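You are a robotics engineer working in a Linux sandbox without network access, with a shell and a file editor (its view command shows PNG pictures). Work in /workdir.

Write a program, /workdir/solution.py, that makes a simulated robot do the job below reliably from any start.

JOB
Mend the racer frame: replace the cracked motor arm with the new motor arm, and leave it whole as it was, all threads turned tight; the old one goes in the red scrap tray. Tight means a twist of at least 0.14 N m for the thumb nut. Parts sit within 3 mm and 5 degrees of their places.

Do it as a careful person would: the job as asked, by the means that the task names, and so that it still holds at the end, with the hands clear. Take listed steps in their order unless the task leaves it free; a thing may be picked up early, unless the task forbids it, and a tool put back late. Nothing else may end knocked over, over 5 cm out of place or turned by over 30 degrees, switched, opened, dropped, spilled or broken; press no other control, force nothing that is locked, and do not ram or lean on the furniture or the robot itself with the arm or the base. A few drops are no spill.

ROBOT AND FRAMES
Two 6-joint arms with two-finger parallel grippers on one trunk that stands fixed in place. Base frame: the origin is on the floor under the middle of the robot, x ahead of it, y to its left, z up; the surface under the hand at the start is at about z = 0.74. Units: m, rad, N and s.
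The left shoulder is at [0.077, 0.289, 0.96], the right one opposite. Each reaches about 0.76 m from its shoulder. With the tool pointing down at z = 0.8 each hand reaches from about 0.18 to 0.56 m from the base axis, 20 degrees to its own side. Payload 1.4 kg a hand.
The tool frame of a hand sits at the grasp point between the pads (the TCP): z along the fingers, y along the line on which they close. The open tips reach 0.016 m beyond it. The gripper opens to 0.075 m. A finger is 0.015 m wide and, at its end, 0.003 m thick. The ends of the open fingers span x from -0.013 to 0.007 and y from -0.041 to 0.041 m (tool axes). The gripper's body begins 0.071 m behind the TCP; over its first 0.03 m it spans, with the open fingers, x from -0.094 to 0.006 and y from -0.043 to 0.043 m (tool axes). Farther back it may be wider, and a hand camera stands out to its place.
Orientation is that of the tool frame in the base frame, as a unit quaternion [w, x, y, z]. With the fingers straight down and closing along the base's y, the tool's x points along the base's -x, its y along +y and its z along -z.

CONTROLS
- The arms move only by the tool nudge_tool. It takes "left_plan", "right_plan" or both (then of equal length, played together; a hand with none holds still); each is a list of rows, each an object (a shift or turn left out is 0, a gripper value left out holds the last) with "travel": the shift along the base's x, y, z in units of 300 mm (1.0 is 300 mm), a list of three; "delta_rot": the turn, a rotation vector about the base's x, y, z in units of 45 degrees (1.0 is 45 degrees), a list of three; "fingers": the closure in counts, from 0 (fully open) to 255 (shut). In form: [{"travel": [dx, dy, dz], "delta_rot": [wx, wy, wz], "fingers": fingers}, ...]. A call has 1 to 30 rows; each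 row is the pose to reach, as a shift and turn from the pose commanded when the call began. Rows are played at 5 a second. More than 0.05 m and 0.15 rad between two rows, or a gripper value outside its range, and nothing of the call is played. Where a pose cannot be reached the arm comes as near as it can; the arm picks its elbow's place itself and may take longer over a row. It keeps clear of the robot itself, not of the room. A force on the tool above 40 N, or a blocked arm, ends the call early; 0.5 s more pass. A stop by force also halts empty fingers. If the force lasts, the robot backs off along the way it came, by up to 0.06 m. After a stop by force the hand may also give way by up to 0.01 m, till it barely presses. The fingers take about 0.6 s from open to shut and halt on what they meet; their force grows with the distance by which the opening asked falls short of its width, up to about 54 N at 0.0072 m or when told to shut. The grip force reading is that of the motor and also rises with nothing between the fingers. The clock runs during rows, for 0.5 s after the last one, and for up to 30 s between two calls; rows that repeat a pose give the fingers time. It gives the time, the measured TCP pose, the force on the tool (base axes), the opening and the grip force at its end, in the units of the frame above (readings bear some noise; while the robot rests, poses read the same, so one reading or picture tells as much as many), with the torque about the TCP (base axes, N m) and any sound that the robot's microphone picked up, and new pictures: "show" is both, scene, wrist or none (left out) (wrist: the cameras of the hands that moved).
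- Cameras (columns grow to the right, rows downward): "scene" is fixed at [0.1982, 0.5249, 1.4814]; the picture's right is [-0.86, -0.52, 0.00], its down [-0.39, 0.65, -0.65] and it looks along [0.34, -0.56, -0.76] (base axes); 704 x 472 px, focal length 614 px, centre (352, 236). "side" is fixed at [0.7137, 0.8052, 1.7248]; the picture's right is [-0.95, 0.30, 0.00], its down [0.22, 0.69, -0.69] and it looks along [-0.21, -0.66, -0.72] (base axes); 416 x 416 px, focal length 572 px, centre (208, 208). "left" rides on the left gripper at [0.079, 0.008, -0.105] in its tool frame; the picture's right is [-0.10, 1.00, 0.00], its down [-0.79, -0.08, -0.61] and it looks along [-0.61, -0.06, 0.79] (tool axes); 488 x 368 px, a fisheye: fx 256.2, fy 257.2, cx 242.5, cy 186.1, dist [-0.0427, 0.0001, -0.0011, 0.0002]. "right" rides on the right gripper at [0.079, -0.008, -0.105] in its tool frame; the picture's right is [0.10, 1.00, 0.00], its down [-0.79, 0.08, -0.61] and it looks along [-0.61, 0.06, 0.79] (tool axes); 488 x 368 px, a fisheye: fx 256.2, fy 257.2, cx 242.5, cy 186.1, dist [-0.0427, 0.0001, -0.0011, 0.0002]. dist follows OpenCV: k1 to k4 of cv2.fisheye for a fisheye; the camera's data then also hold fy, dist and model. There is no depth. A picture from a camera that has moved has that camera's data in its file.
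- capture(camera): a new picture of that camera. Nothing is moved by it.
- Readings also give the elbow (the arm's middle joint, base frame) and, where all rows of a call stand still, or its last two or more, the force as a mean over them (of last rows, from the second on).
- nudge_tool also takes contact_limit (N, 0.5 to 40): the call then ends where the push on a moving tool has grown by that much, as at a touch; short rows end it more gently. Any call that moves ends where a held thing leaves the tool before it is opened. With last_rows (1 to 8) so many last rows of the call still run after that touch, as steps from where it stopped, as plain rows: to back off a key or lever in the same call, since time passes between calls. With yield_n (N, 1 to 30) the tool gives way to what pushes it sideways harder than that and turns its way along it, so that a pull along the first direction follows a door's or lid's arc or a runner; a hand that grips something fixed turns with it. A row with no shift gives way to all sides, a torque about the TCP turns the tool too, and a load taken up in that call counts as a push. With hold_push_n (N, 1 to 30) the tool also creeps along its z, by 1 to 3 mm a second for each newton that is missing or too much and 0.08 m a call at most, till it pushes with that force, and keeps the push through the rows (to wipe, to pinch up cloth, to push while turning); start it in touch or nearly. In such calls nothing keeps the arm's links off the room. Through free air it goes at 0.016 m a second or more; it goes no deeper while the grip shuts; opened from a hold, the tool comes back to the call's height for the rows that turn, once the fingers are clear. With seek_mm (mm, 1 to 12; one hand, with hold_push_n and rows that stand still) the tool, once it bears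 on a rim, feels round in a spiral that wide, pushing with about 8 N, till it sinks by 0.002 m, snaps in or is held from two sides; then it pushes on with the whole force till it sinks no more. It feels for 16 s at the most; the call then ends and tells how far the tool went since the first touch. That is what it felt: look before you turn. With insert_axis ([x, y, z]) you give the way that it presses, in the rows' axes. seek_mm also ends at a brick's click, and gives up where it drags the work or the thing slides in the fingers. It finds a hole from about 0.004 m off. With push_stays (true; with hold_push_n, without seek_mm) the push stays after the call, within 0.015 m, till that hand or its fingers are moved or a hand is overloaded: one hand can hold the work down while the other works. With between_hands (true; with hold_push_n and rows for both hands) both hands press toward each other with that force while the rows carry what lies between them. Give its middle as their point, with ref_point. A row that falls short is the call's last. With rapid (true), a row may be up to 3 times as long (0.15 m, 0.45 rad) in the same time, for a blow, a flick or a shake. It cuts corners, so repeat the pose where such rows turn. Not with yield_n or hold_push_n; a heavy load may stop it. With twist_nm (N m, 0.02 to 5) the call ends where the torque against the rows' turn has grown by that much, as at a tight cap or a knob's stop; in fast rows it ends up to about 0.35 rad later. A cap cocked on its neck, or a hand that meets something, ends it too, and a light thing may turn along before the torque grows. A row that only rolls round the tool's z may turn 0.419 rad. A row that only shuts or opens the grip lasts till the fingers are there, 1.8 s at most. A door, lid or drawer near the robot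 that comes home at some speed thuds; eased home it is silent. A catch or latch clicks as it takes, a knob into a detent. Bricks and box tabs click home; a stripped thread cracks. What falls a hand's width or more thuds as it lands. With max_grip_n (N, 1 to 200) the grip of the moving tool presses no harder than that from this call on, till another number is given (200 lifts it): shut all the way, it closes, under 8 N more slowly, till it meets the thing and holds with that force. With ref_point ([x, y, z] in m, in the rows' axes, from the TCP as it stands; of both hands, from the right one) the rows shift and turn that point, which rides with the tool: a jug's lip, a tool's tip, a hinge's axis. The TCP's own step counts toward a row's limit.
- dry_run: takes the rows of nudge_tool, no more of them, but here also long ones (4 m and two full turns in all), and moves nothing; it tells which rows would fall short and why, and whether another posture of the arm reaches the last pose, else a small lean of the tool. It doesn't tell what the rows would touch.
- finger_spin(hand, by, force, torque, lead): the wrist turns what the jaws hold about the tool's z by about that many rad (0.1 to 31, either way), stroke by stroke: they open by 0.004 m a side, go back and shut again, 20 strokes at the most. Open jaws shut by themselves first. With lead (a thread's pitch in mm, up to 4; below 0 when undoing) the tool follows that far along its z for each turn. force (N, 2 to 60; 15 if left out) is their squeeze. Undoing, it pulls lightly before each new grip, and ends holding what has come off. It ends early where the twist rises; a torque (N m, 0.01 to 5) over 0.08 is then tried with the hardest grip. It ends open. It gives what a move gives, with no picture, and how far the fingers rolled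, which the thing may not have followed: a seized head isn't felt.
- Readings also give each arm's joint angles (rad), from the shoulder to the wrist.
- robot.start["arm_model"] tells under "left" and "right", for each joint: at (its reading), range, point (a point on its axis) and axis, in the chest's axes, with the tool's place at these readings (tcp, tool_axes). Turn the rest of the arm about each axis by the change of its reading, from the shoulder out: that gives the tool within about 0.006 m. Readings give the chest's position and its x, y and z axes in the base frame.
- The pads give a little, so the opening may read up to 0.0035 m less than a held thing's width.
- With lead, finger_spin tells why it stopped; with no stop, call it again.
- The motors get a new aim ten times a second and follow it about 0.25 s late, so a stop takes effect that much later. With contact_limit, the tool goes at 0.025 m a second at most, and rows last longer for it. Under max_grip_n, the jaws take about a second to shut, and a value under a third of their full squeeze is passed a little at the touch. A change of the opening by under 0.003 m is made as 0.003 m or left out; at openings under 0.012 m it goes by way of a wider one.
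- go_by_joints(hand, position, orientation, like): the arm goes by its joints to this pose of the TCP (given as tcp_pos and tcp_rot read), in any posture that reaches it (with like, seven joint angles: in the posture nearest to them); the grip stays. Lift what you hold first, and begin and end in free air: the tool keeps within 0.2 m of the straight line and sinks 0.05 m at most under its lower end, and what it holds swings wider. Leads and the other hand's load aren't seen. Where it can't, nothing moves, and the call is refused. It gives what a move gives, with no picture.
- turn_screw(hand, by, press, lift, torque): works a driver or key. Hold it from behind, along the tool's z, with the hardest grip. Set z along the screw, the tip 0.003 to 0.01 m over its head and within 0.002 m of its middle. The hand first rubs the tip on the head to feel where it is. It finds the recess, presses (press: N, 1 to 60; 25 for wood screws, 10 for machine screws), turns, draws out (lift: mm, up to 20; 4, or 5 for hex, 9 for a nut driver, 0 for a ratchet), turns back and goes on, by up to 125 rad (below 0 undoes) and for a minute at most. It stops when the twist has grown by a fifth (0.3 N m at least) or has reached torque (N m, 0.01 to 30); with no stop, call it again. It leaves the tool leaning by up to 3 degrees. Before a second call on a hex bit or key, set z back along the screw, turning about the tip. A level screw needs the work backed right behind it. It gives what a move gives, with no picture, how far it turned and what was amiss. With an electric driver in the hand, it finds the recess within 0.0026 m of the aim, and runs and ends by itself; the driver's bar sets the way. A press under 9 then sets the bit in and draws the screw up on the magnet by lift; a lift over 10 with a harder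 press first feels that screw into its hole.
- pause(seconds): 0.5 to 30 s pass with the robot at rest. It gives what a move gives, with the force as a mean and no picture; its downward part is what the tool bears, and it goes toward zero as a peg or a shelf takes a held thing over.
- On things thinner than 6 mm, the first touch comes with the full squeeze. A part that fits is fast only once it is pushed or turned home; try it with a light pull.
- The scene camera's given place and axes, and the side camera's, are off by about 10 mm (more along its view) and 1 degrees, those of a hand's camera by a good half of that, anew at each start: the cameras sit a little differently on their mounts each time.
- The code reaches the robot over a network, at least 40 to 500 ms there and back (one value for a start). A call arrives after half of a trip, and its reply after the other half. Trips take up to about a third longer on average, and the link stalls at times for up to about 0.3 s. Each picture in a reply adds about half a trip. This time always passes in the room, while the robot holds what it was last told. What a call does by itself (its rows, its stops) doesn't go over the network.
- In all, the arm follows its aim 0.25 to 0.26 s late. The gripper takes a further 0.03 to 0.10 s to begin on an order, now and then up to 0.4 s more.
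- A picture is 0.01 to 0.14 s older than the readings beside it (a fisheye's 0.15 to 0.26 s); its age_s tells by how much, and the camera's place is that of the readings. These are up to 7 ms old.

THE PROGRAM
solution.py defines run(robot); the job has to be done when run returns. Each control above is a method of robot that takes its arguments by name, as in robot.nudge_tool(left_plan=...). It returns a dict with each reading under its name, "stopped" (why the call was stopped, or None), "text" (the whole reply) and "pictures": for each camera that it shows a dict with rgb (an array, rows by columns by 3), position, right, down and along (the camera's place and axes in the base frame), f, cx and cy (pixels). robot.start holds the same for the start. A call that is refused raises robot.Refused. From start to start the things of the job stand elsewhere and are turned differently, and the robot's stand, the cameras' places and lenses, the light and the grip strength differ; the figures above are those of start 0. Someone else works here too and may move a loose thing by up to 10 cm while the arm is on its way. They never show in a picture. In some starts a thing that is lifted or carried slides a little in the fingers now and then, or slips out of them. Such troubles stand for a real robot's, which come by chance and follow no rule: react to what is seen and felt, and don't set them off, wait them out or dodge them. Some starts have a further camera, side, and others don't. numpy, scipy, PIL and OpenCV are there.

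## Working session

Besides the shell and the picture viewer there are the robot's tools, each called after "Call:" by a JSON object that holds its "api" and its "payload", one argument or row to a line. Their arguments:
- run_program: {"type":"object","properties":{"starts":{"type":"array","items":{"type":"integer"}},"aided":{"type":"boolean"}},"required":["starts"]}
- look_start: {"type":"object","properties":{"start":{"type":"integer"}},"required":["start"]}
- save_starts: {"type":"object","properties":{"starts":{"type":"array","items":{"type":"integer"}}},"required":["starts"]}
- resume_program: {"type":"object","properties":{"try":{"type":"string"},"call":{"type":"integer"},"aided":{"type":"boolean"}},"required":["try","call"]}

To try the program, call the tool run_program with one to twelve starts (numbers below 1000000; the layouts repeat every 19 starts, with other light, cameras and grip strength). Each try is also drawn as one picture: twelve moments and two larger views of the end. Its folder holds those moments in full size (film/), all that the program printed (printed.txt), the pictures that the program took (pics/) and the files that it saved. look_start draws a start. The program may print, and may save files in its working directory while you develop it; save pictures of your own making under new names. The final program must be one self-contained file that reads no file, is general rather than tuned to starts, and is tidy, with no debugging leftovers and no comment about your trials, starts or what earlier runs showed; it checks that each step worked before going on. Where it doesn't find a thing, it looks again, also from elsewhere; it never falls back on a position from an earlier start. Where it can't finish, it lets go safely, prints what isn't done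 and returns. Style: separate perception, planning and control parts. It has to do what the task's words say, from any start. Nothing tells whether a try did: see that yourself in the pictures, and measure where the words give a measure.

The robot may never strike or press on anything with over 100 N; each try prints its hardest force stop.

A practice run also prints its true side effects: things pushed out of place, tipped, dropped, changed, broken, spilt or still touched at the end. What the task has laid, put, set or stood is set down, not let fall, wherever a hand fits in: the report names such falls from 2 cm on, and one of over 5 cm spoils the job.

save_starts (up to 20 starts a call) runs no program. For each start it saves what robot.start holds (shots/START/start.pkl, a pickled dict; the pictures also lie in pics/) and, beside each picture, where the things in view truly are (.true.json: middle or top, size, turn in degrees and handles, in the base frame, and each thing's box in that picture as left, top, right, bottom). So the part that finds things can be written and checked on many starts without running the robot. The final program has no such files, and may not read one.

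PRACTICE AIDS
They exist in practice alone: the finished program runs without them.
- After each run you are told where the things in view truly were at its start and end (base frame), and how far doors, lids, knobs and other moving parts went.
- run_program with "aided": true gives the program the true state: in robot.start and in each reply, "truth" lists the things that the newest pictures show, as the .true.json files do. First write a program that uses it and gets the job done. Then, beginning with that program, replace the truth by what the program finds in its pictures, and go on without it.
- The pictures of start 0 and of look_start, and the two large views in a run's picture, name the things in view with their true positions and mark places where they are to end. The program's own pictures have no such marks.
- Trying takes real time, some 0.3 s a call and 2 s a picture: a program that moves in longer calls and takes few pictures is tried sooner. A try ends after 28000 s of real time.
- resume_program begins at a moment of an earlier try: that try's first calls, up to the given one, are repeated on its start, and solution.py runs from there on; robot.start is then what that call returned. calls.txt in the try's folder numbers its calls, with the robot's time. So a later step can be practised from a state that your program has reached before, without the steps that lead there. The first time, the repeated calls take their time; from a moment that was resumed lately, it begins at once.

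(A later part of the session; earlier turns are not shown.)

```bash
cd /workdir/dev; cat solids.py shapes.py belief.py
```

```text
# Typical look of each material: log brightness, log blue over red, log green over the other two.
LOOKS = {"table": (4.85, 0.29, 0.0), "metal": (5.0, 0.0, 0.0), "dark": (3.9, 0.0, 0.0), "black": (3.2, 0.0, 0.0),
         "green": (4.5, -0.55, 0.8), "purple": (4.15, 0.65, -0.7), "red": (4.65, -1.2, -0.6), "shiny": (4.6, 0.0, 0.0)}
MATERIALS = list(LOOKS) + ["unknown"]
SHINY, UNKNOWN = MATERIALS.index("shiny"), MATERIALS.index("unknown")
LOOK_TABLE = np.array(list(LOOKS.values()))
LOOK_SPREAD = np.array([0.45, 0.12, 0.12])
EDGE_STEP = 2 * MM


def look_of(rgb):
    """Brightness and two hue measures, on log scales so that shade and colour cast become offsets."""
    red, green, blue = np.moveaxis(np.log(rgb + 8.0), -1, 0)
    return np.stack([np.log(rgb.mean(-1) + 8.0), blue - red, green - (red + blue) / 2], -1)


def circle(x, y, z, radius, count=None):
    """Points and tangents around a level circle."""
    count = count or max(12, round(2 * math.pi * radius / EDGE_STEP * 1.5))
    angles = np.arange(count) * 2 * math.pi / count
    spokes = np.column_stack([np.cos(angles), np.sin(angles), np.zeros(count)])
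    return (x, y, z) + spokes * radius, np.cross((0, 0, 1), spokes)


class Solid:
    """A convex piece of a model, perhaps with upright holes, and sample points along its sharp edges."""

    def __init__(self, corners, material, lines=(), holes=()):
        corners = np.asarray(corners, float)
        self.planes = np.unique(ConvexHull(corners).equations.round(9), axis=0)
        self.middle = (corners.min(0) + corners.max(0)) / 2
        self.radius = np.linalg.norm(corners - self.middle, axis=1).max()
        self.material, self.holes = MATERIALS.index(material), np.array(holes).reshape(-1, 3) * MM
        edges = [(np.empty((0, 3)), np.empty((0, 3)))]
        for start, end in lines:
            count = max(1, round(np.linalg.norm(end - start) / EDGE_STEP))
            edges.append((start + ((np.arange(count) + 0.5) / count)[:, None] * (end - start),
                          np.tile(unit(end - start), (count, 1))))
        edges += [circle(x, y, z, radius) for x, y, radius in self.holes for z in (corners[:, 2].min(), corners[:, 2].max())]
        self.points, self.tangents = map(np.vstack, zip(*edges))

    def edges(self, eye):
        return self.points, self.tangents

    def hits(self, eye, rays):
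        """Which rays from the eye meet the solid, and how far they run before they do."""
        offset = self.middle - eye
        along = rays @ offset
        near = np.flatnonzero((offset @ offset - along ** 2 < self.radius ** 2) & (along > -self.radius))
        if not len(near):
            return near, near
        rays = rays[near]
        slope = rays @ self.planes[:, :3].T + 1e-12
        crossing = -(self.planes[:, :3] @ eye + self.planes[:, 3]) / slope
        enter = np.where(slope < 0, crossing, -np.inf).max(1)
        leave = np.where(slope > 0, crossing, np.inf).min(1)
        for x, y, radius in self.holes:
            spot = eye[:2] + enter[:, None] * rays[:, :2] - (x, y)
            room = np.maximum(radius ** 2 - (spot ** 2).sum(1), 0)
            speed, drift = (rays[:, :2] ** 2).sum(1) + 1e-12, (spot * rays[:, :2]).sum(1)
            enter = enter + (room > 0) * (np.sqrt(drift ** 2 + speed * room) - drift) / speed
        met = (enter < leave) & (enter > 0)
        return near[met], enter[met]


class Block(Solid):
    """An upright box, given by its spans in millimetres and a turn about z."""

    def __init__(self, xs, ys, zs, material, yaw=0.0, holes=()):
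        ring = [(xs[0], ys[0]), (xs[1], ys[0]), (xs[1], ys[1]), (xs[0], ys[1])]
        low, high = (np.array([(x, y, z) for x, y in ring]) * MM @ turn((0, 0, yaw)).T for z in zs)
        lines = [(rim[i - 1], rim[i]) for rim in (low, high) for i in range(4)] + list(zip(low, high))
        super().__init__(np.vstack([low, high]), material, () if material in ("unknown", "table") else lines, holes)


class Drum(Solid):
    """An upright cylinder, given in millimetres."""

    def __init__(self, x, y, radius, zs, material):
        self.axis, self.rim, self.zs = np.array([x, y]) * MM, radius * MM, np.array(zs) * MM
        super().__init__(np.vstack([circle(*self.axis, z, self.rim * 1.006, 20)[0] for z in self.zs]), material)
        if self.material != UNKNOWN:
            self.points, self.tangents = map(np.vstack, zip(*[circle(*self.axis, z, self.rim) for z in self.zs]))

    def edges(self, eye):
        offset = eye[:2] - self.axis
        count = round((self.zs[1] - self.zs[0]) / EDGE_STEP * 1.5)
        if self.material == UNKNOWN or not count or np.linalg.norm(offset) < 1.5 * self.rim:
            return self.points, self.tangents
        half = math.acos(self.rim / np.linalg.norm(offset))
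        heights = self.zs[0] + (np.arange(count) + 0.5) / count * (self.zs[1] - self.zs[0])
        sides = [(self.axis[0] + self.rim * math.cos(angle), self.axis[1] + self.rim * math.sin(angle), z)
                 for angle in math.atan2(offset[1], offset[0]) + np.array([-half, half]) for z in heights]
        return np.vstack([self.points, sides]), np.vstack([self.tangents, np.tile((0, 0, 1), (2 * count, 1))])


def first_hits(shapes, frames, rays):
    """Depth and material of what each camera ray meets first, for shapes at poses in the camera's frame."""
    depth, material = np.full(len(rays), np.inf), np.full(len(rays), UNKNOWN)
    for shape, frame in zip(shapes, frames):
        eye, local = inverse(frame)[:3, 3], rays @ frame[:3, :3]
        for solid in shape:
            which, reach = solid.hits(eye, local)
            nearer = reach < depth[which]
            depth[which[nearer]], material[which[nearer]] = reach[nearer], solid.material
    return depth, material


class Outline:
    """The edges that a picture should show of the first few shapes, each with the change of look expected across it."""

    def __init__(self, view, shapes, frames, count):
        edges = [(*solid.edges(inverse(frames[number])[:3, 3]), number, solid.material)
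                 for number in range(count) for solid in shapes[number]]
        self.view = view
        self.points, tangents = (np.vstack([edge[k] for edge in edges]) for k in (0, 1))
        self.owner, own = (np.concatenate([np.full(len(edge[0]), edge[k]) for edge in edges]) for k in (2, 3))
        seen = self.seen(frames)
        pixels = view.project(seen)
        keep = np.flatnonzero(view.shows(pixels, 7) & (seen[:, 2] > 0))
        ahead = seen[keep] + 1e-4 * np.einsum("eij,ej->ei", frames[self.owner[keep], :3, :3], tangents[keep])
        normals = unit(view.project(ahead) - pixels[keep])[:, ::-1] * (1, -1)
        probes = pixels[keep] + normals * np.array([0, -0.8, 0.8, -2.2, 2.2])[:, None, None]
        depth, material = (hit.reshape(5, -1) for hit in first_hits(shapes, frames, view.rays(probes.reshape(-1, 2))))
        plain = ((depth[0] > np.linalg.norm(seen[keep], axis=1) - 0.7 * MM) & (material[1] != material[2])
                 & (material[1] == material[3]) & (material[2] == material[4])
                 & (material[1:3] == own[keep]).any(0) & (material[1:3] != UNKNOWN).all(0))
        self.points, self.owner, self.normals = self.points[keep[plain]], self.owner[keep[plain]], normals[plain]
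        sides = material[1:3, plain]
        self.either_way = (sides == SHINY).any(0)
        change = LOOK_TABLE[sides[1]] - LOOK_TABLE[sides[0]]
        weights = change / LOOK_SPREAD ** 2
        self.weights = weights / (weights * change).sum(1, keepdims=True)

    def thin_out(self, most):
        step = max(1, math.ceil(len(self.points) / most))
        for name in ("points", "owner", "normals", "either_way", "weights"):
            setattr(self, name, getattr(self, name)[::step])

    def seen(self, frames):
        frames = frames[self.owner]
        return np.einsum("eij,ej->ei", frames[:, :3, :3], self.points) + frames[:, :3, 3]

    def _rise(self, change):
        """How much of the expected change of look is there, for changes of the shape (edges, trials, 3)."""
        return np.where(self.either_way[:, None], np.linalg.norm(change / LOOK_SPREAD, axis=-1),
                        np.einsum("etc,ec->et", change, self.weights))

    def support(self, pixels):
        """How well the picture shows each edge at trial pixels of the shape (edges, trials, 2), from 0 to 1."""
        step = 1.8 * self.normals[:, None]
        change = look_of(self.view.sample(pixels + step)) - look_of(self.view.sample(pixels - step))
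        return np.clip(self._rise(change) / 0.6, 0, 1) * self.view.shows(pixels)

    def match(self, frames, reach):
        """The picture's edge near each model edge, within a reach in pixels, and how clear it is."""
        pixels, rows = self.view.project(self.seen(frames)), np.arange(len(self.points))[:, None]
        steps = np.arange(-reach - 3.5, reach + 3.6, 0.5)
        line = pixels[:, None] + steps[:, None] * self.normals[:, None]
        aside = self.normals[:, None, ::-1] * (1, -1)
        colours = sum(self.view.sample(line + shift * aside) for shift in (-0.8, 0, 0.8)) / 3
        looks = look_of(colours)
        rise = self._rise(looks[:, 6:] - looks[:, :-6])[:, 4:-4]
        score = np.sqrt(np.clip(rise, 0, 1.5)) * np.exp(-0.5 * (steps[7:-7] / (1.3 * reach)) ** 2)
        best = score.argmax(1)[:, None]
        around = colours[rows, best + 7 + np.arange(-5, 6)]
        slope = np.einsum("etc,ec->et", np.diff(around, axis=1), unit(around[:, 8] - around[:, 2]))
        slope = np.maximum(slope - 0.35 * slope.max(1, keepdims=True), 0)
        offset = steps[best[:, 0] + 7] + slope @ np.arange(-2.25, 2.3, 0.5) / (slope.sum(1) + 1e-9)
        return pixels + offset[:, None] * self.normals, ramp(rise[rows, best][:, 0], 0.15, 0.5)

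    def gaps(self, frames, found):
        """Distance in pixels from each found edge to the model's, and its slope for a twist of the edge's owner."""
        seen = self.seen(frames)
        pixels = self.view.project(seen + np.vstack([np.zeros(3), np.eye(3) * 1e-6])[:, None])
        gaps = ((pixels - found) * self.normals).sum(-1)
        slope = np.einsum("ie,eij->ej", (gaps[1:] - gaps[0]) / 1e-6, frames[self.owner, :3, :3])
        return gaps[0], np.hstack([slope, np.cross(self.points, slope)])


MOTOR_AT, PINS_AT, STUDS_AT = 112, (18, 42), (-52, 52)
SEAT_YAWS = [(45 + 90 * k) * DEG for k in range(4)]
ARM_SEATS = [flat_pose(0, 0, 23 * MM, yaw) for yaw in SEAT_YAWS]
PLATE_SEAT = flat_pose(0, 0, 29 * MM)
NUT_SEATS = [flat_pose(x * MM, 0, 33 * MM) for x in STUDS_AT]
THREAD_PITCH, THREAD_TURNS = 1 * MM, 6
TRAY_FLOOR, TRAY_INSIDE = 4 * MM, np.array([88, 58]) * MM
JIG_FLOOR, JIG_OUTSIDE = 4 * MM, np.array([101, 101]) * MM

TABLE_SHAPE = [Block((-1500, 1500), (-1500, 1500), (-20, 0), "table")]
BACKDROP_SHAPE = [Solid(np.array([(x, y, z) for x in (-0.9, 0.9) for y in (-0.9, 0.9) for z in (0.3, 0.31)]), "metal")]
# The jig's sides mirror the table, so only its top face shows.
JIG_SHAPE = [Block((-101.2, 101.2), (-101.2, 101.2), (3.9, 4), "metal"), Block((-36, 36), (-27, 27), (4, 20.5), "unknown"),
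             *(Drum(MOTOR_AT * math.cos(yaw), MOTOR_AT * math.sin(yaw), 14.5, (4, 23), "unknown") for yaw in SEAT_YAWS)]
BODY_SHAPE = [Block((-65, 65), (-22, 22), (20.5, 23), "dark"),
              *(Block((0, 49), (-9, 9), (20.5, 23), "dark", yaw) for yaw in SEAT_YAWS),
              *(Drum(r * math.cos(yaw), r * math.sin(yaw), 1.45, (29, 29.1), "metal") for yaw in SEAT_YAWS for r in PINS_AT),
              *(Drum(x, 0, 5.9, (23, 28.9), "red") for x in STUDS_AT),
              *(Drum(x, 0, 2.4, (28.9, 39.2), "metal") for x in STUDS_AT)]
ARM_SHAPE = [Block((12, MOTOR_AT), (-8, 8), (0, 6), "dark", holes=[(r, 0, 2.9) for r in PINS_AT]),
             Drum(MOTOR_AT, 0, 15, (0, 6), "dark"), Drum(MOTOR_AT, 0, 13, (6, 9.3), "dark"),
             Drum(MOTOR_AT, 0, 14, (9.3, 20.3), "purple"), Drum(MOTOR_AT, 0, 12.5, (20.3, 23.5), "unknown"),
             Drum(MOTOR_AT, 0, 3, (23, 35), "unknown")]
CRACKED_SHAPE = ARM_SHAPE + [Block((47, 69), (-9, 9), (-1, 7), "unknown"), Block((69, 89.6), (-8.5, 8.5), (-0.5, 6.5), "red")]
PLATE_SHAPE = [Block((-65.2, 65.2), (-22, 22), (0, 3.3), "green", holes=[(x, 0, 3.55) for x in STUDS_AT]),
               Block((-16, 16), (-15, 15), (3.3, 20), "green")]
NUT_SHAPE = [Drum(0, 0, 8, (0, 6.5), "unknown"), Drum(0, 0, 10.9, (6.5, 15.6), "shiny"),
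             Drum(0, 0, 10.3, (15.6, 16.2), "shiny"), Drum(0, 0, 2.9, (16.1, 16.25), "black")]
TRAY_SHAPE = [Block((-94, 94), (-64.5, 64.5), (0, 3.5), "red"),
              *(Block(xs, (-64.5, 64.5), (0, 28), "red") for xs in ((-94, -88), (88, 94))),
              *(Block((-94, 94), ys, (0, 28), "red") for ys in ((-64.5, -58), (58, 64.5)))]

# Cuts through a finger in the tool's frame, in millimetres: z, near x, far x, thickness.
FINGER_CUTS = [(16, 5.5, -5.3, 2.6), (5, 6, -15.5, 4.1), (-12, 6, -27.6, 7.1), (-46, 6, -64, 21.4)]


def finger_rings(opening, side, grow):
    return [np.array([(x, side * (opening / MM / 2 + y), z + grow) for x, y in
                      ((near + grow, -grow), (near + grow, thick + grow), (far - grow, 2.3), (far - grow, -grow))]) * MM
            for z, near, far, thick in FINGER_CUTS]


def finger_shapes(opening, exact=False):
    """Both fingers in the tool's frame: exact, or grown a little as a cover for what they hide."""
    solids = [Block((-96, 14), (-80, 80), (-80, -44), "unknown")]
    for side in (-1, 1):
        rings = finger_rings(opening, side, 0.0 if exact else 0.8)
        for low, high in zip(rings, rings[1:]):
            lines = [(low[1], high[1]), (low[3], high[3])] + ([(low[0], low[1]), (low[0], low[3])] if low is rings[0] else [])
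            solids.append(Solid(np.vstack([low, high]), "dark" if exact else "unknown", lines if exact else ()))
    return solids


def pairs(points):
    """Points with their mirror images across both level axes."""
    return sorted({(i * x, j * y, z) for x, y, z in points for i in (-1, 1) for j in (-1, 1)})


def ring(radius, z, count=8):
    return [tuple(point) for point in circle(0, 0, z, radius, count)[0]]


@dataclass(eq=False)
class Kind:
    """A kind of thing, in millimetres."""

    name: str
    shape: list
    marks: dict  # spots by which it is recognised from above, by the look they must have
    symmetry: int = 1  # how often it looks the same in a full turn; 0 if it is round
    spine: tuple = (0,)  # places along its x axis that cover its footprint
    holes: tuple = (0,)  # places along its x axis that have to line up when it is fitted
    depth: float = 0  # how far it sinks over its pins or studs
    spot: tuple = (0, 0, 0)  # where the fingertips take it
    width: float = 0  # its width there
    height: float = 0  # its height there


RACER_MARKS = {"green": pairs([(0, 0, 49), (30, 0, 33), (30, 14, 33), (45, 17, 33), (60, 17, 33)]),
               "purple": pairs([(79, 79, 39)]),
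               "grey": pairs([(35, 35, 29), (0, 50, 6), (25, 80, 6), (85, 30, 6)]),
               "table": pairs([(0, 122, 0), (30, 122, 0), (122, 0, 0), (122, 30, 0)])}
ARM_MARKS = {"purple": [(MOTOR_AT, 0, 16)], "grey": [(x, 0, 5) for x in (26, 32, 52, 60, 68, 76)],
             "table": [(x, y, 0) for x in (15, 35, 55) for y in (-18, 18)] + [(0, 0, 0)]}
ARM = Kind("motor arm", ARM_SHAPE, ARM_MARKS, 1, (15, 50, 85, 115), PINS_AT, 6, (65, 0, 0), 16, 6)
CRACKED = Kind("cracked motor arm", CRACKED_SHAPE,
               {"purple": [(MOTOR_AT, 0, 16)], "grey": [(x, 0, 5) for x in (20, 26, 32, 38)], "red": [(75, 0, 6), (83, 0, 6)]},
               1, ARM.spine, PINS_AT, 6, (65, 0, 0), 16, 6)
PLATE = Kind("clamp plate", PLATE_SHAPE,
             {"green": pairs([(0, 0, 20), (35, 0, 4), (35, 16, 4), (60, 16, 4)]),
              "not green": pairs([(74, 0, 0), (74, 15, 0), (40, 31, 0), (60, 31, 0)])},
             2, (-55, -20, 20, 55), STUDS_AT, 10.5, (0, 0, 7), 30, 20)
NUT = Kind("thumb nut", NUT_SHAPE, {"grey": ring(6.5, 16), "black": [(0, 0, 16)], "table": ring(26, 0)},
           0, spot=(0, 0, 4), width=21, height=16)
TRAY = Kind("scrap tray", TRAY_SHAPE,
            {"red": pairs([(0, 0, 4), (40, 20, 4), (90, 0, 28), (90, 40, 28), (0, 60, 28), (70, 60, 28)]),
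             "not red": pairs([(106, 0, 14), (106, 45, 14), (0, 77, 14), (70, 77, 14)])}, 2)


class Belief:
    """One joint Gaussian estimate of the errors of the arms and the poses of the cameras and parts."""

    def __init__(self):
        self.nodes, self.doubt = [], np.zeros((0, 0))

    def enrol(self, node, covariance):
        size = len(self.doubt)
        node.span = slice(size, size + len(covariance))
        self.nodes.append(node)
        self.doubt = np.pad(self.doubt, (0, len(covariance)))
        self.loosen(node, covariance)

    def loosen(self, node, covariance):
        self.doubt[node.span, node.span] += covariance

    def restate(self, node, rows):
        """Let a node's error become this linear function of all the errors."""
        self.doubt[node.span] = rows @ self.doubt
        self.doubt[:, node.span] = self.doubt @ rows.T

    def rows(self, node, matrix):
        out = np.zeros((len(matrix), len(self.doubt)))
        out[:, node.span] = matrix
        return out

    def remember(self):
        return [node.state for node in self.nodes], self.doubt.copy()

    def recall(self, memory, change=None):
        """Go back to a remembered estimate, moved by a change of the errors if one is given."""
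        states, doubt = memory
        self.doubt = doubt.copy()
        for node, state in zip(self.nodes, states):
            node.state = state if change is None else node.shifted(state, change[node.span])

    def gain(self, slope, slack):
        return self.doubt @ slope.T @ np.linalg.inv(slope @ self.doubt @ slope.T + slack)

    def explain(self, slope, twist, slack=spread(0.01, 0.01)):
        """The likeliest change of the errors that gives a twist, which depends on them by this slope."""
        return self.gain(slope, slack) @ twist

    def impose(self, slope, values, deviations):
        """Take in measured values that depend on the errors by this slope."""
        gain = self.gain(slope, np.diag(np.square(deviations)))
        self.recall(self.remember(), gain @ values)
        self.doubt -= gain @ slope @ self.doubt


class Body:
    """A part or a camera: a pose relative to its parent, or to the room if it has none."""

    range_slack = 0.0

    def __init__(self, belief, shape=(), frame=None, parent=None, covariance=np.zeros((6, 6))):
        self.belief, self.shape, self.parent = belief, shape, parent
        self.placed = frame is not None
        self.state = frame if self.placed else np.eye(4)
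        belief.enrol(self, covariance)

    @staticmethod
    def shifted(state, twist):
        return state @ pose(twist[:3], turn(twist[3:]))

    @property
    def world(self):
        return self.parent.world @ self.state if self.parent else self.state

    def slope(self):
        """The body's twist in the room for a unit change of each error."""
        own = self.belief.rows(self, adjoint(self.world))
        return own + self.parent.slope() if self.parent else own

    def slope_against(self, other):
        return adjoint(inverse(self.world)) @ (self.slope() - other.slope() if other else self.slope())

    def put(self, frame, covariance, parent=None):
        """Forget what was known of the pose, and assume this one."""
        self.belief.restate(self, self.belief.rows(self, np.zeros((6, 6))))
        self.belief.loosen(self, covariance)
        self.state, self.parent, self.placed = frame, parent, True

    def attach(self, parent):
        """From now on the body moves with this parent."""
        self.belief.restate(self, self.slope_against(parent))
        self.state, self.parent = inverse(parent.world) @ self.world if parent else self.world, parent

    def loosen(self, covariance, frame=np.eye(4)):
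        """Allow for a chance movement, given in a frame that rides with the body."""
        self.belief.loosen(self, adjoint(frame) @ covariance @ adjoint(frame).T)

    def bear_on(self, other, height, point, deviation):
        """Take in that a point of the body lies at this height in another body's frame."""
        relative = inverse(other.world) @ self.world
        slope = np.r_[relative[2, :3], np.cross(point, relative[2, :3])] @ self.slope_against(other)
        self.belief.impose(slope[None], [height - carry(relative, point)[2]], [deviation])


class Part(Body):
    """A body that can be picked up or moved."""

    def __init__(self, belief, kind):
        super().__init__(belief, kind.shape)
        self.kind, self.range_slack = kind, 8 * MM if kind is NUT else 0.0

    @staticmethod
    def along(places):
        return np.array([(x * MM, 0, 0) for x in places])

    def spine(self):
        return carry(self.world, self.along(self.kind.spine))

    def holes(self):
        return self.along(self.kind.holes)

    def spot(self):
        return carry(self.world, np.array(self.kind.spot) * MM)

    def within(self, other, half_sizes):
        """Whether the part lies inside a rectangle about another body's middle."""
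        return bool((np.abs(carry(inverse(other.world), self.spine())[:, :2]) < half_sizes).all())

    def lose(self):
        """The part is no longer where it was; its last pose stays as a hint."""
        self.attach(None)
        self.placed = False

    def jostle(self, shift, angle):
        """Allow for a chance movement on the level, in millimetres and degrees."""
        self.loosen(flat_spread(shift, angle), pose(self.holes().mean(0)))
```

```bash
cd /workdir/dev; cat fit.py find.py arm.py bench.py
```

```text
EDGE_NOISE = 0.8
MODEL_SLACK = spread(0.1, 0.05)
WIDE, NEAR = (10, 8, 6, 4, 2.5, 1.5, 1.5), (6, 4, 2.5, 1.5, 1.5)
SEARCH_SIGMAS, SEARCH_STEPS, SEARCH_COUNTS = 4.5, np.array([4.0, 3.0, 3.0]), (3, 16, 20)


class Sighting:
    """A group of bodies in one picture, among others that may hide it: brings the belief in line with its edges."""

    def __init__(self, view, camera, group, others):
        self.view, self.camera, self.belief, self.group = view, camera, camera.belief, group
        self.bodies = group + [body for body in others if body not in group]
        self.agreeing, self.expected = np.zeros((2, len(group)))

    def frames(self, bodies):
        back = inverse(self.camera.world)
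        return np.array([back @ body.world for body in bodies])

    def outline(self):
        return Outline(self.view, [body.shape for body in self.bodies], self.frames(self.bodies), len(self.group))

    @property
    def share(self):
        """The share of the expected edges that the last fit found."""
        return self.agreeing.sum() / max(1, self.expected.sum())

    @property
    def worth(self):
        return self.agreeing.sum() * self.share

    def misses(self, body):
        """Whether the last fit failed to find a body of the group that should have shown."""
        k = self.group.index(body)
        return self.expected[k] >= 12 and self.agreeing[k] < 0.55 * self.expected[k]

    def slack(self, body):
        """How far a fit of the body's outline may be off; a small body's size tells little about its distance."""
        sight = np.r_[unit(carry(inverse(body.world), self.camera.world[:3, 3])), np.zeros(3)]
        return MODEL_SLACK + np.outer(sight, sight) * body.range_slack ** 2

    def guesses(self):
        """Likely changes of the errors under which the picture shows many of the group's edges, the best first."""
        outline, frames = self.outline(), self.frames(self.group)
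        outline.thin_out(250)
        if len(outline.points) < 12:
            return
        seen, slope = outline.seen(frames), self.group[0].slope_against(self.camera)
        values, vectors = np.linalg.eigh(slope @ self.belief.doubt @ slope.T)
        twists = vectors * np.sqrt(np.maximum(values, 0))
        shifts, turns = np.split(adjoint(frames[0]) @ twists, 2)
        motions = shifts.T + np.cross(turns.T, seen[:, None])
        flow = (self.view.project(seen[:, None] + 1e-3 * motions) - self.view.project(seen)[:, None]) / 1e-3
        blur, ways = (found[..., -3:] for found in np.linalg.eigh(np.einsum("eic,ejc->ij", flow, flow) / len(seen)))
        counts = np.minimum(np.round(np.sqrt(np.abs(blur)) * SEARCH_SIGMAS / SEARCH_STEPS), SEARCH_COUNTS)
        grid = np.stack(np.meshgrid(*(np.arange(-n, n + 1) * SEARCH_SIGMAS / max(n, 1) for n in counts)), -1).reshape(-1, 3)
        grid = grid[np.linalg.norm(grid, axis=1) <= SEARCH_SIGMAS]
        trials = grid @ ways.T
        score = outline.support(self.view.project(seen[:, None] + np.einsum("ti,eic->etc", trials, motions))).mean(0)
        score -= 0.003 * (grid ** 2).sum(1)
        for _ in range(3):
            best = score.argmax()
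            if score[best] < 0.15:
                return
            yield self.belief.explain(slope, twists @ trials[best])
            score[(grid - grid[best]) ** 2 @ blur < 6 ** 2] = 0

    def fit(self, change, reaches=NEAR):
        """Refine the belief on the group's edges, beginning at a change of the errors."""
        belief, memory = self.belief, self.belief.remember()
        belief.recall(memory, change)
        doubt, trusted = belief.doubt, np.ones(len(self.group), bool)
        for reach in reaches:
            outline = self.outline()
            if not len(outline.points):
                break
            found, clarity = outline.match(self.frames(self.group), reach)
            slopes = {k: self.group[k].slope_against(self.camera) for k in np.unique(outline.owner) if trusted[k]}
            for _ in range(3):
                gaps, jacobian = outline.gaps(self.frames(self.group), found)
                weights = clarity / (1 + (gaps / (0.3 * reach)) ** 2) / EDGE_NOISE ** 2
                stiffness, pull = np.zeros_like(doubt), np.zeros(len(doubt))
                for k, slope in slopes.items():
                    own = outline.owner == k
                    weighted = jacobian[own].T * weights[own]
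                    soften = slope.T @ np.linalg.inv(np.eye(6) + weighted @ jacobian[own] @ self.slack(self.group[k]))
                    stiffness += soften @ weighted @ jacobian[own] @ slope
                    pull += soften @ weighted @ gaps[own]
                doubt = np.linalg.solve(np.eye(len(doubt)) + memory[1] @ stiffness, memory[1])
                change = doubt @ (stiffness @ change - pull)
                belief.recall(memory, change)
            agree = (np.abs(outline.gaps(self.frames(self.group), found)[0]) < 1.0) & (clarity > 0.3)
            self.agreeing, self.expected = (np.bincount(outline.owner, counted, len(self.group)) for counted in (agree, None))
            trusted = (self.agreeing > 0.4 * self.expected) | (reach > 3)
        belief.doubt = (doubt + doubt.T) / 2

    def confirm(self, changes=None, reaches=NEAR, least=12):
        """Fit from one guess after another. Gives whether one was borne out; if none was, the belief stays."""
        memory = self.belief.remember()
        for change in self.guesses() if changes is None else changes:
            self.fit(change, reaches)
            if self.share > 0.55 and self.agreeing.sum() >= least:
                return True
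            self.belief.recall(memory)
        return False
CELL = 3 * MM
WORK_AREA = np.array([[0.12, -0.48], [0.72, 0.63]])


def table_look(view, camera):
    """The table's look in a picture: the commonest bright hue over the work area."""
    spots = np.stack(np.meshgrid(*(np.linspace(low, high, 60) for low, high in WORK_AREA.T), TABLE_HEIGHT), -1)
    pixels = view.project(carry(inverse(camera), spots[:, :, 0]))
    looks = look_of(view.sample(pixels))[view.shows(pixels)]
    looks = looks[(looks[:, 0] > 4.1) & (np.abs(looks[:, 1] - 0.3) < 0.35) & (np.abs(looks[:, 2]) < 0.2)]
    if len(looks) < 30:
        return np.array(LOOKS["table"])
    crowd = (np.abs(looks[:, 1] - looks[:, 1, None]) < 0.04).sum(1)
    return np.median(looks[np.abs(looks[:, 1] - looks[crowd.argmax(), 1]) < 0.07], axis=0)


class Overhead:
    """A picture seen as from above: how much each spot of the work area looks like each kind of surface."""

    def __init__(self, view, camera, table, covers=()):
        self.view, self.back = view, inverse(camera)
        shade, blue, green = np.moveaxis(look_of(cv2.GaussianBlur(view.rgb, (0, 0), 0.8)) - table, -1, 0)
        plain = ramp(np.abs(green), 0.25, 0.13)
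        red = ramp(blue, -0.6, -0.85) * ramp(green, -0.15, -0.3)
        leaf = ramp(green, 0.2, 0.35) * ramp(blue, -0.3, -0.45)
        wide = np.ones((5, 5))
        self.kinds = {
            "table": plain * ramp(np.abs(blue), 0.17, 0.1) * ramp(shade, -1.2, -0.8),
            "grey": plain * np.maximum(ramp(blue, -0.08, -0.16) * ramp(blue, -0.6, -0.45), ramp(shade, -0.5, -0.9)),
            "black": cv2.dilate(ramp(shade - cv2.blur(shade, (11, 11)), -0.1, -0.35), wide),
            "purple": cv2.blur(cv2.dilate(ramp(green, -0.15, -0.3) * ramp(blue, -0.1, 0.05), wide), (3, 3)),
            "green": leaf, "not green": 1 - leaf, "red": red, "not red": 1 - red}
        self.clear = np.ones(shade.shape, np.float32)
        if covers:
            coarse = np.stack(np.meshgrid(*(np.arange(2, size, 4) for size in shade.shape[::-1])), -1)
            depth = first_hits([c.shape for c in covers], [self.back @ c.world for c in covers], view.rays(coarse.reshape(-1, 2)))[0]
            free = np.isinf(depth).reshape(coarse.shape[:2]).astype(np.float32)
            self.clear = cv2.resize(cv2.erode(free, np.ones((3, 3))), shade.shape[::-1])

    def layer(self, kind, xs, ys, height, unseen):
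        spots = np.stack(np.meshgrid(xs, ys, TABLE_HEIGHT + height, indexing="ij"), -1)[:, :, 0]
        pixels = self.view.project(carry(self.back, spots)).astype(np.float32)
        seen = self.view.shows(pixels) * cv2.remap(self.clear, pixels, None, cv2.INTER_LINEAR)
        return (seen * cv2.remap(self.kinds[kind], pixels, None, cv2.INTER_LINEAR) + (1 - seen) * unseen).astype(np.float32)

    def locate(self, marks, area, yaws, allowed=lambda spots, yaw: True):
        """The pose on the table at which a thing's marks fit best, and how well they do, from 0 to 1."""
        border = math.ceil(max(math.hypot(x, y) for spots in marks.values() for x, y, _ in spots) * MM / CELL)
        xs, ys = (np.arange(low - border * CELL, high + border * CELL, CELL) for low, high in np.transpose(area))
        layers = {(kind, z): self.layer(kind, xs, ys, z * MM, 0.45)
                  for kind, spots in marks.items() for z in {spot[2] for spot in spots}}
        xs, ys = xs[border:-border], ys[border:-border]
        grid = np.stack(np.meshgrid(xs, ys, indexing="ij"), -1)
        best = 0.0, flat_pose(xs[0], ys[0], TABLE_HEIGHT)
        for yaw in yaws:
            score = np.ones(grid.shape[:2], np.float32) * allowed(grid, yaw)
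            for kind, spots in marks.items():
                cells = border + np.round(carry(flat_pose(0, 0, 0, yaw), spots) * MM / CELL).astype(int)
                score *= sum(layers[kind, spot[2]][i:i + len(xs), j:j + len(ys)] for spot, (i, j, _) in zip(spots, cells)) / len(spots)
            score = cv2.blur(score, (3, 3)) / 2 + score / 2
            i, j = np.unravel_index(score.argmax(), score.shape)
            if score[i, j] > best[0]:
                best = float(score[i, j]), flat_pose(xs[i], ys[j], TABLE_HEIGHT, yaw)
        return best


STEADY_ERRORS = np.array([40, 40, 55, 55, 40, 40]) * 1e-3
PASSING_ERRORS = np.array([5, 5, 7, 7, 5, 5]) * 1e-3
BASE_ERRORS, FINGERTIP_ERRORS = np.full(3, 2 * MM), np.full(3, 4 * MM)
MOUNT_ERRORS = (4, 4, 9)


class Arm:
    """Where a hand truly is: its readings corrected by steady joint offsets, a shifted base and passing errors."""

    def __init__(self, belief, start, side):
        chest = pose(start["chest position"], Rotation.from_matrix(np.array(start["chest axes"]).T).as_matrix())
        self.belief, self.side, self.chain = belief, side, Chain(start["arm_model"][side], chest)
        self.state, self.joints, self.pictured_joints = np.zeros(15), self.chain.zero, self.chain.zero
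        belief.enrol(self, np.diag(np.r_[STEADY_ERRORS, BASE_ERRORS, PASSING_ERRORS] ** 2))
        working = pose((0.45, self.chain.tool[1, 3], TABLE_HEIGHT + 0.04), self.chain.tool[:3, :3])
        jacobian = self.chain.forward(self.chain.solve(working, self.joints)[0])[1]
        belief.impose(belief.rows(self, np.pad(jacobian[:3], ((0, 0), (0, 9)))), np.zeros(3), FINGERTIP_ERRORS)
        self.fingers = Body(belief, frame=np.eye(4), parent=self)
        self.note(start)
        mount = inverse(self.read) @ View(start["pictures"][side]).reported
        self.camera = Body(belief, frame=mount, parent=self, covariance=spread(MOUNT_ERRORS, 0.5))

    def note(self, reply):
        """Take in the readings of a reply; the passing errors change as the arm moves."""
        w, x, y, z = reply[self.side + "_tcp_rot"]
        self.read = pose(reply[self.side + "_tcp_pos"], Rotation.from_quat([x, y, z, w]).as_matrix())
        self.opening = reply[self.side + "_grip_width"]
        joints = self.chain.reconcile(np.array(reply[self.side + "_joint angles"])[MOVING_JOINTS], self.read)
        travel = np.abs(joints - self.joints)
        play, kept = 0.0004 + np.minimum(0.002, travel / 2 + travel.max() / 20), 1.0
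        if self.side in reply.get("pictures", {}):
            kept, self.pictured_joints = math.exp(-np.abs(joints - self.pictured_joints).max() / 0.5), joints
        fade = np.r_[np.ones(9), np.full(6, kept)]
        self.joints, self.state = joints, self.state * fade
        self.belief.restate(self, self.belief.rows(self, np.diag(fade)))
        self.belief.loosen(self, np.diag(np.r_[np.zeros(9), PASSING_ERRORS ** 2 * (1 - kept ** 2) + play ** 2]))

    @staticmethod
    def shifted(state, change):
        return state + change

    @property
    def joint_errors(self):
        return self.state[:6] + self.state[9:]

    def world_at(self, joints):
        return pose(self.state[6:9]) @ self.chain.tool_at(joints + self.joint_errors)

    @property
    def world(self):
        return self.world_at(self.joints)

    def slope(self):
        tool, jacobian = self.chain.forward(self.joints + self.joint_errors)
        about = adjoint(pose(tool[:3, 3] + self.state[6:9]))
        return self.belief.rows(self, about @ np.hstack([jacobian, np.eye(6)[:, :3], jacobian]))

    def joints_for(self, goal, seed=None):
        """The joint readings that put the tool truly at a pose, and whether they do."""
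        chain = self.chain.shifted(self.joint_errors)
        return chain.solve(pose(-self.state[6:9]) @ goal, chain.guess(goal) if seed is None else seed)


class Bench:
    """What is known about the things on the table, and the ways to measure them in pictures."""

    def __init__(self, start):
        belief = self.belief = Belief()
        self.arms = {side: Arm(belief, start, side) for side in ("left", "right")}
        self.views = {name: View(picture) for name, picture in start["pictures"].items()}
        self.fixed_cameras = [name for name in self.views if name not in self.arms]
        self.cameras = {name: self.arms[name].camera if name in self.arms else
                        Body(belief, frame=view.reported, covariance=spread((9, 9, 17), 1.2)) for name, view in self.views.items()}
        self.tables = {name: table_look(view, view.reported) for name, view in self.views.items()}
        self.table = Body(belief, TABLE_SHAPE, flat_pose(0, 0, TABLE_HEIGHT))
        self.jig, self.body = Body(belief, JIG_SHAPE), Body(belief, BODY_SHAPE)
        self.fitted = [Part(belief, ARM) for _ in ARM_SEATS]
        self.nuts = [Part(belief, NUT) for _ in NUT_SEATS]
        self.plate, self.spare, self.tray = Part(belief, PLATE), Part(belief, ARM), Part(belief, TRAY)
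        self.parts = [*self.fitted, *self.nuts, self.plate, self.spare, self.tray]
        for arm in self.arms.values():
            self.calibrate(arm)

    def calibrate(self, arm):
        """Measure how a hand's camera sits on its mount, from the fingers' outline."""
        view, camera = self.views[arm.side], arm.camera
        arm.fingers.shape = finger_shapes(arm.opening, True)
        backdrop = Body(self.belief, BACKDROP_SHAPE, np.eye(4), camera)
        sighting = Sighting(view, camera, [arm.fingers], [backdrop])
        outline, frames = sighting.outline(), sighting.frames([arm.fingers])
        span = np.arange(-16, 16.1) * MM
        shifts = np.stack(np.meshgrid(span, span, span[::2] * 2.25), -1).reshape(-1, 3)
        support = outline.support(view.project(outline.seen(frames)[:, None] - shifts)).mean(0)
        change = np.zeros(len(self.belief.doubt))
        change[camera.span][:3] = shifts[(support - 0.003 * ((shifts / MM / MOUNT_ERRORS) ** 2).sum(1)).argmax()]
        sighting.fit(change, (4, 3, 2.5, 1.5, 1.5))

    @property
    def things(self):
        return [thing for thing in (self.table, self.jig, self.body, *self.parts) if thing.placed]

    @property
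    def racer(self):
        return [self.body, self.jig, *(part for part in self.parts if part.parent is self.body)]

    def load_of(self, name):
        """The part in the hand that carries this camera, if there is one."""
        return next((part for part in self.parts if name in self.arms and part.parent is self.arms[name]), None)

    def covers(self, name):
        if name not in self.arms:
            return []
        self.arms[name].fingers.shape = finger_shapes(self.arms[name].opening)
        return [self.arms[name].fingers]

    def overhead(self, name):
        load = [self.load_of(name)] if self.load_of(name) else []
        return Overhead(self.views[name], self.cameras[name].world, self.tables[name], self.covers(name) + load)

    def sighting(self, name, group):
        return Sighting(self.views[name], self.cameras[name], group, self.things + self.covers(name))

    def find_racer(self, name):
        """Search a picture for the whole racer. Gives whether it was found."""
        score, frame = self.overhead(name).locate(RACER_MARKS, WORK_AREA, np.arange(-90, 90, 5) * DEG)
        self.jig.put(frame, flat_spread(40, 6))
        self.body.put(np.eye(4), flat_spread(0.5, 0.4), self.jig)
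        for part, seat in zip(self.fitted, ARM_SEATS):
            part.put(seat, flat_spread(0.4, 0.5), self.body)
        self.plate.put(PLATE_SEAT, flat_spread(0.4, 0.3), self.body)
        for nut, seat in zip(self.nuts, NUT_SEATS):
            nut.put(seat, spread(0.2, 0), self.body)
        return self.register(name)

    def register(self, name):
        """Bring a picture in line with the racer, which may show well away from where it is expected."""
        centre, camera = self.jig.world, self.cameras[name]
        marks = {look: spots for look, spots in RACER_MARKS.items() if look != "green" or self.plate.parent is self.body}
        _, frame = self.overhead(name).locate(marks, centre[:2, 3] + [[-0.11], [0.11]], yaw_of(centre) + np.arange(-15, 16, 3) * DEG)
        twist = twist_between(np.eye(4), inverse(centre) @ frame, np.zeros(3))
        change = self.belief.explain(self.jig.slope_against(camera), twist, spread(1, 1))
        return self.sighting(name, self.racer).confirm([change], WIDE, 60)

    def find_cracked(self):
        """The fitted arm that bears the red tape, or None if no picture shows it clearly."""
        scores = np.zeros(len(self.fitted))
        for name in self.views:
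            overhead = self.overhead(name)
            for k, part in enumerate(self.fitted):
                x, y, z = carry(part.world, (79 * MM, 0, 6 * MM))
                scores[k] = max(scores[k], overhead.layer("red", [x - CELL, x, x + CELL], [y - CELL, y, y + CELL], z - TABLE_HEIGHT, 0).mean())
        if scores.max() < 0.5 or np.sort(scores)[-2] > 0.25:
            return None
        cracked = self.fitted[scores.argmax()]
        cracked.kind, cracked.shape = CRACKED, CRACKED.shape
        return cracked

    def see_racer(self, name, target=None):
        """Measure the racer and what sits on it. Gives whether it shows, with the target in its place."""
        for part in self.racer[2:]:
            if part.kind is not NUT:
                part.jostle(0.1, 0.2)
        self.body.loosen(flat_spread(0.1, 0.1))
        sighting = self.sighting(name, self.racer)
        return sighting.confirm(least=60) and not (target in self.racer[2:] and sighting.misses(target))

    def see_load(self, name):
        """Measure how the part in a hand sits: as before, or slid along the pads if that fits clearly better."""
        load, before = self.load_of(name), self.belief.remember()
        pads = inverse(load.state) @ pose((0, 0, 8 * MM))
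        steady, slid = self.sighting(name, [load]), self.sighting(name, [load])
        load.loosen(spread(0.05, 0.1), pads)
        steady.confirm()
        unmoved = self.belief.remember()
        self.belief.recall(before)
        load.loosen(spread((3, 0.5, 3), (1, 6, 1)), pads)
        if not (slid.confirm(least=steady.agreeing.sum() + 8) and slid.share > max(0.65, steady.share + 0.12)):
            self.belief.recall(unmoved)

    def observe(self, name, target=None):
        """Update the estimate from a camera's newest picture. Gives whether the target shows where it is expected."""
        if self.load_of(name):
            self.see_load(name)
        racer_seen = self.see_racer(name, target)
        if target is None or target in self.racer:
            return target is None or racer_seen
        target.jostle(0.7, 1)
        return self.sighting(name, [target]).confirm()

    def height_on_racer(self, part):
        return carry(inverse(self.body.world) @ part.world, part.holes().mean(0))[2]

    def parting(self, name):
        """What a picture shows while a hand lifts a part off the racer: its height on the racer, and the racer's over the jig."""
        memory, part = self.belief.remember(), self.load_of(name)
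        under = carry(inverse(self.body.world) @ part.world, part.holes().mean(0))
        self.body.loosen(spread((0.7, 0.7, 2.5), (1.5, 1.5, 0.7)))
        for arm in self.fitted:
            if arm.parent is self.body:
                arm.loosen(spread(0.2, (1, 4, 0.3)), pose(arm.holes().mean(0)))
        seen = self.see_racer(name)
        height, lift = self.height_on_racer(part), carry(self.body.state, under)[2] - under[2] if seen else math.inf
        self.belief.recall(memory)
        return height, lift

    def search(self, name, part, rejected=(), area=WORK_AREA, height=0):
        """Search a picture for a part on the table, or so many millimetres over it. Gives how well it fits, and a rough pose."""
        taken = [*rejected, *(other.spot()[:2] for other in self.parts if other.placed and other is not part
                              and other.kind.holes == part.kind.holes and other.kind is not TRAY)]
        yaws = np.arange(0, 360 / part.kind.symmetry, 5) * DEG if part.kind.symmetry else [0.0]
        marks = {look: [(x, y, z + height) for x, y, z in spots] for look, spots in part.kind.marks.items()
                 if look != "table" or not height}

        def allowed(spots, yaw):
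            spots = spots + carry(flat_pose(0, 0, 0, yaw), np.array(part.kind.spot) * MM)[:2]
            return np.all([np.linalg.norm(spots - spot, axis=-1) > 15 * MM for spot in taken], axis=0)

        score, frame = self.overhead(name).locate(marks, area, yaws, allowed)
        if part.kind.symmetry == 2 and abs(wrap(yaw_of(frame) - yaw_of(part.world))) > 90 * DEG:
            frame = frame @ flat_pose(0, 0, 0, math.pi)
        return score, raised(frame, height * MM)

    def pinpoint(self, name, part, rough):
        """Measure a part that a close picture should show near a rough pose. Gives whether it is there."""
        _, frame = self.search(name, part, area=rough[:2, 3] + [[-0.035], [0.035]])
        part.put(frame, flat_spread(4, 5))
        if part is not self.tray:
            part.state = raised(frame, TRAY_FLOOR * self.in_tray(part) + JIG_FLOOR * part.within(self.jig, JIG_OUTSIDE))
        part.placed = self.observe(name, part)
        return part.placed

    def landings(self, name, part):
        """Rough poses on the racer in which a picture may show a fallen part, with their doubt; the likeliest first."""
        if part.kind is NUT:
            for seat in NUT_SEATS:
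                if not any(nut is not part and self.seated(nut, seat, 10 * MM) for nut in self.nuts):
                    yield raised(seat, THREAD_TURNS * THREAD_PITCH), spread((0.4, 0.4, 1), 0)
        for height in (8, 22, 36):
            score, frame = self.search(name, part, area=self.jig.world[:2, 3] + [[-0.13], [0.13]], height=height)
            for roll in (0, -20, 20) if part.kind is PLATE else (0,):
                if score > 0.2:
                    yield inverse(self.body.world) @ frame @ pose(rotation=turn((roll * DEG, 0, 0))), spread((4, 4, 6), (6, 6, 4))

    def see_fallen(self, name, part):
        """Search a picture for a part that lies askew on the racer or its jig. Gives whether it was found."""
        memory, best, best_worth = self.belief.remember(), None, 0
        for frame, doubt in list(self.landings(name, part)):
            part.put(frame, spread(0, 0), self.body)
            part.loosen(doubt, pose(np.array(part.kind.spot) * MM))
            sighting = self.sighting(name, [part])
            if sighting.confirm(reaches=WIDE, least=30) and sighting.share > 0.68 and sighting.worth > 1.1 * best_worth:
                best, best_worth = self.belief.remember(), sighting.worth
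            self.belief.recall(memory)
        self.belief.recall(best or memory)
        part.parent, part.placed = self.body if best else None, bool(best)
        return part.placed

    def in_tray(self, part):
        return part.placed and self.tray.placed and part.within(self.tray, TRAY_INSIDE)

    def seated(self, part, seat, leeway):
        """Whether a part sits on the racer, in line with a seat and no more than the leeway above it."""
        across, up = offsets(part.state, seat, part.holes())
        return part.parent is self.body and across < 2.5 * MM and up < leeway

    def room(self, names, ignored):
        """For each cell of the work area, the distance to what isn't bare table."""
        xs, ys = (np.arange(low, high, CELL) for low, high in WORK_AREA.T)
        bare = np.max([self.overhead(name).layer("table", xs, ys, 0, 0) for name in names], axis=0)
        bare = np.pad(cv2.medianBlur(bare, 3)[1:-1, 1:-1] > 0.5, 1).astype(np.uint8)
        for part in self.parts:
            if part.placed and part is not ignored:
                for i, j in np.round((part.spine()[:, :2] - WORK_AREA[0]) / CELL).astype(int):
                    cv2.circle(bare, (int(j), int(i)), 3, 0, -1)
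        return cv2.distanceTransform(bare, cv2.DIST_L2, 5) * CELL
```

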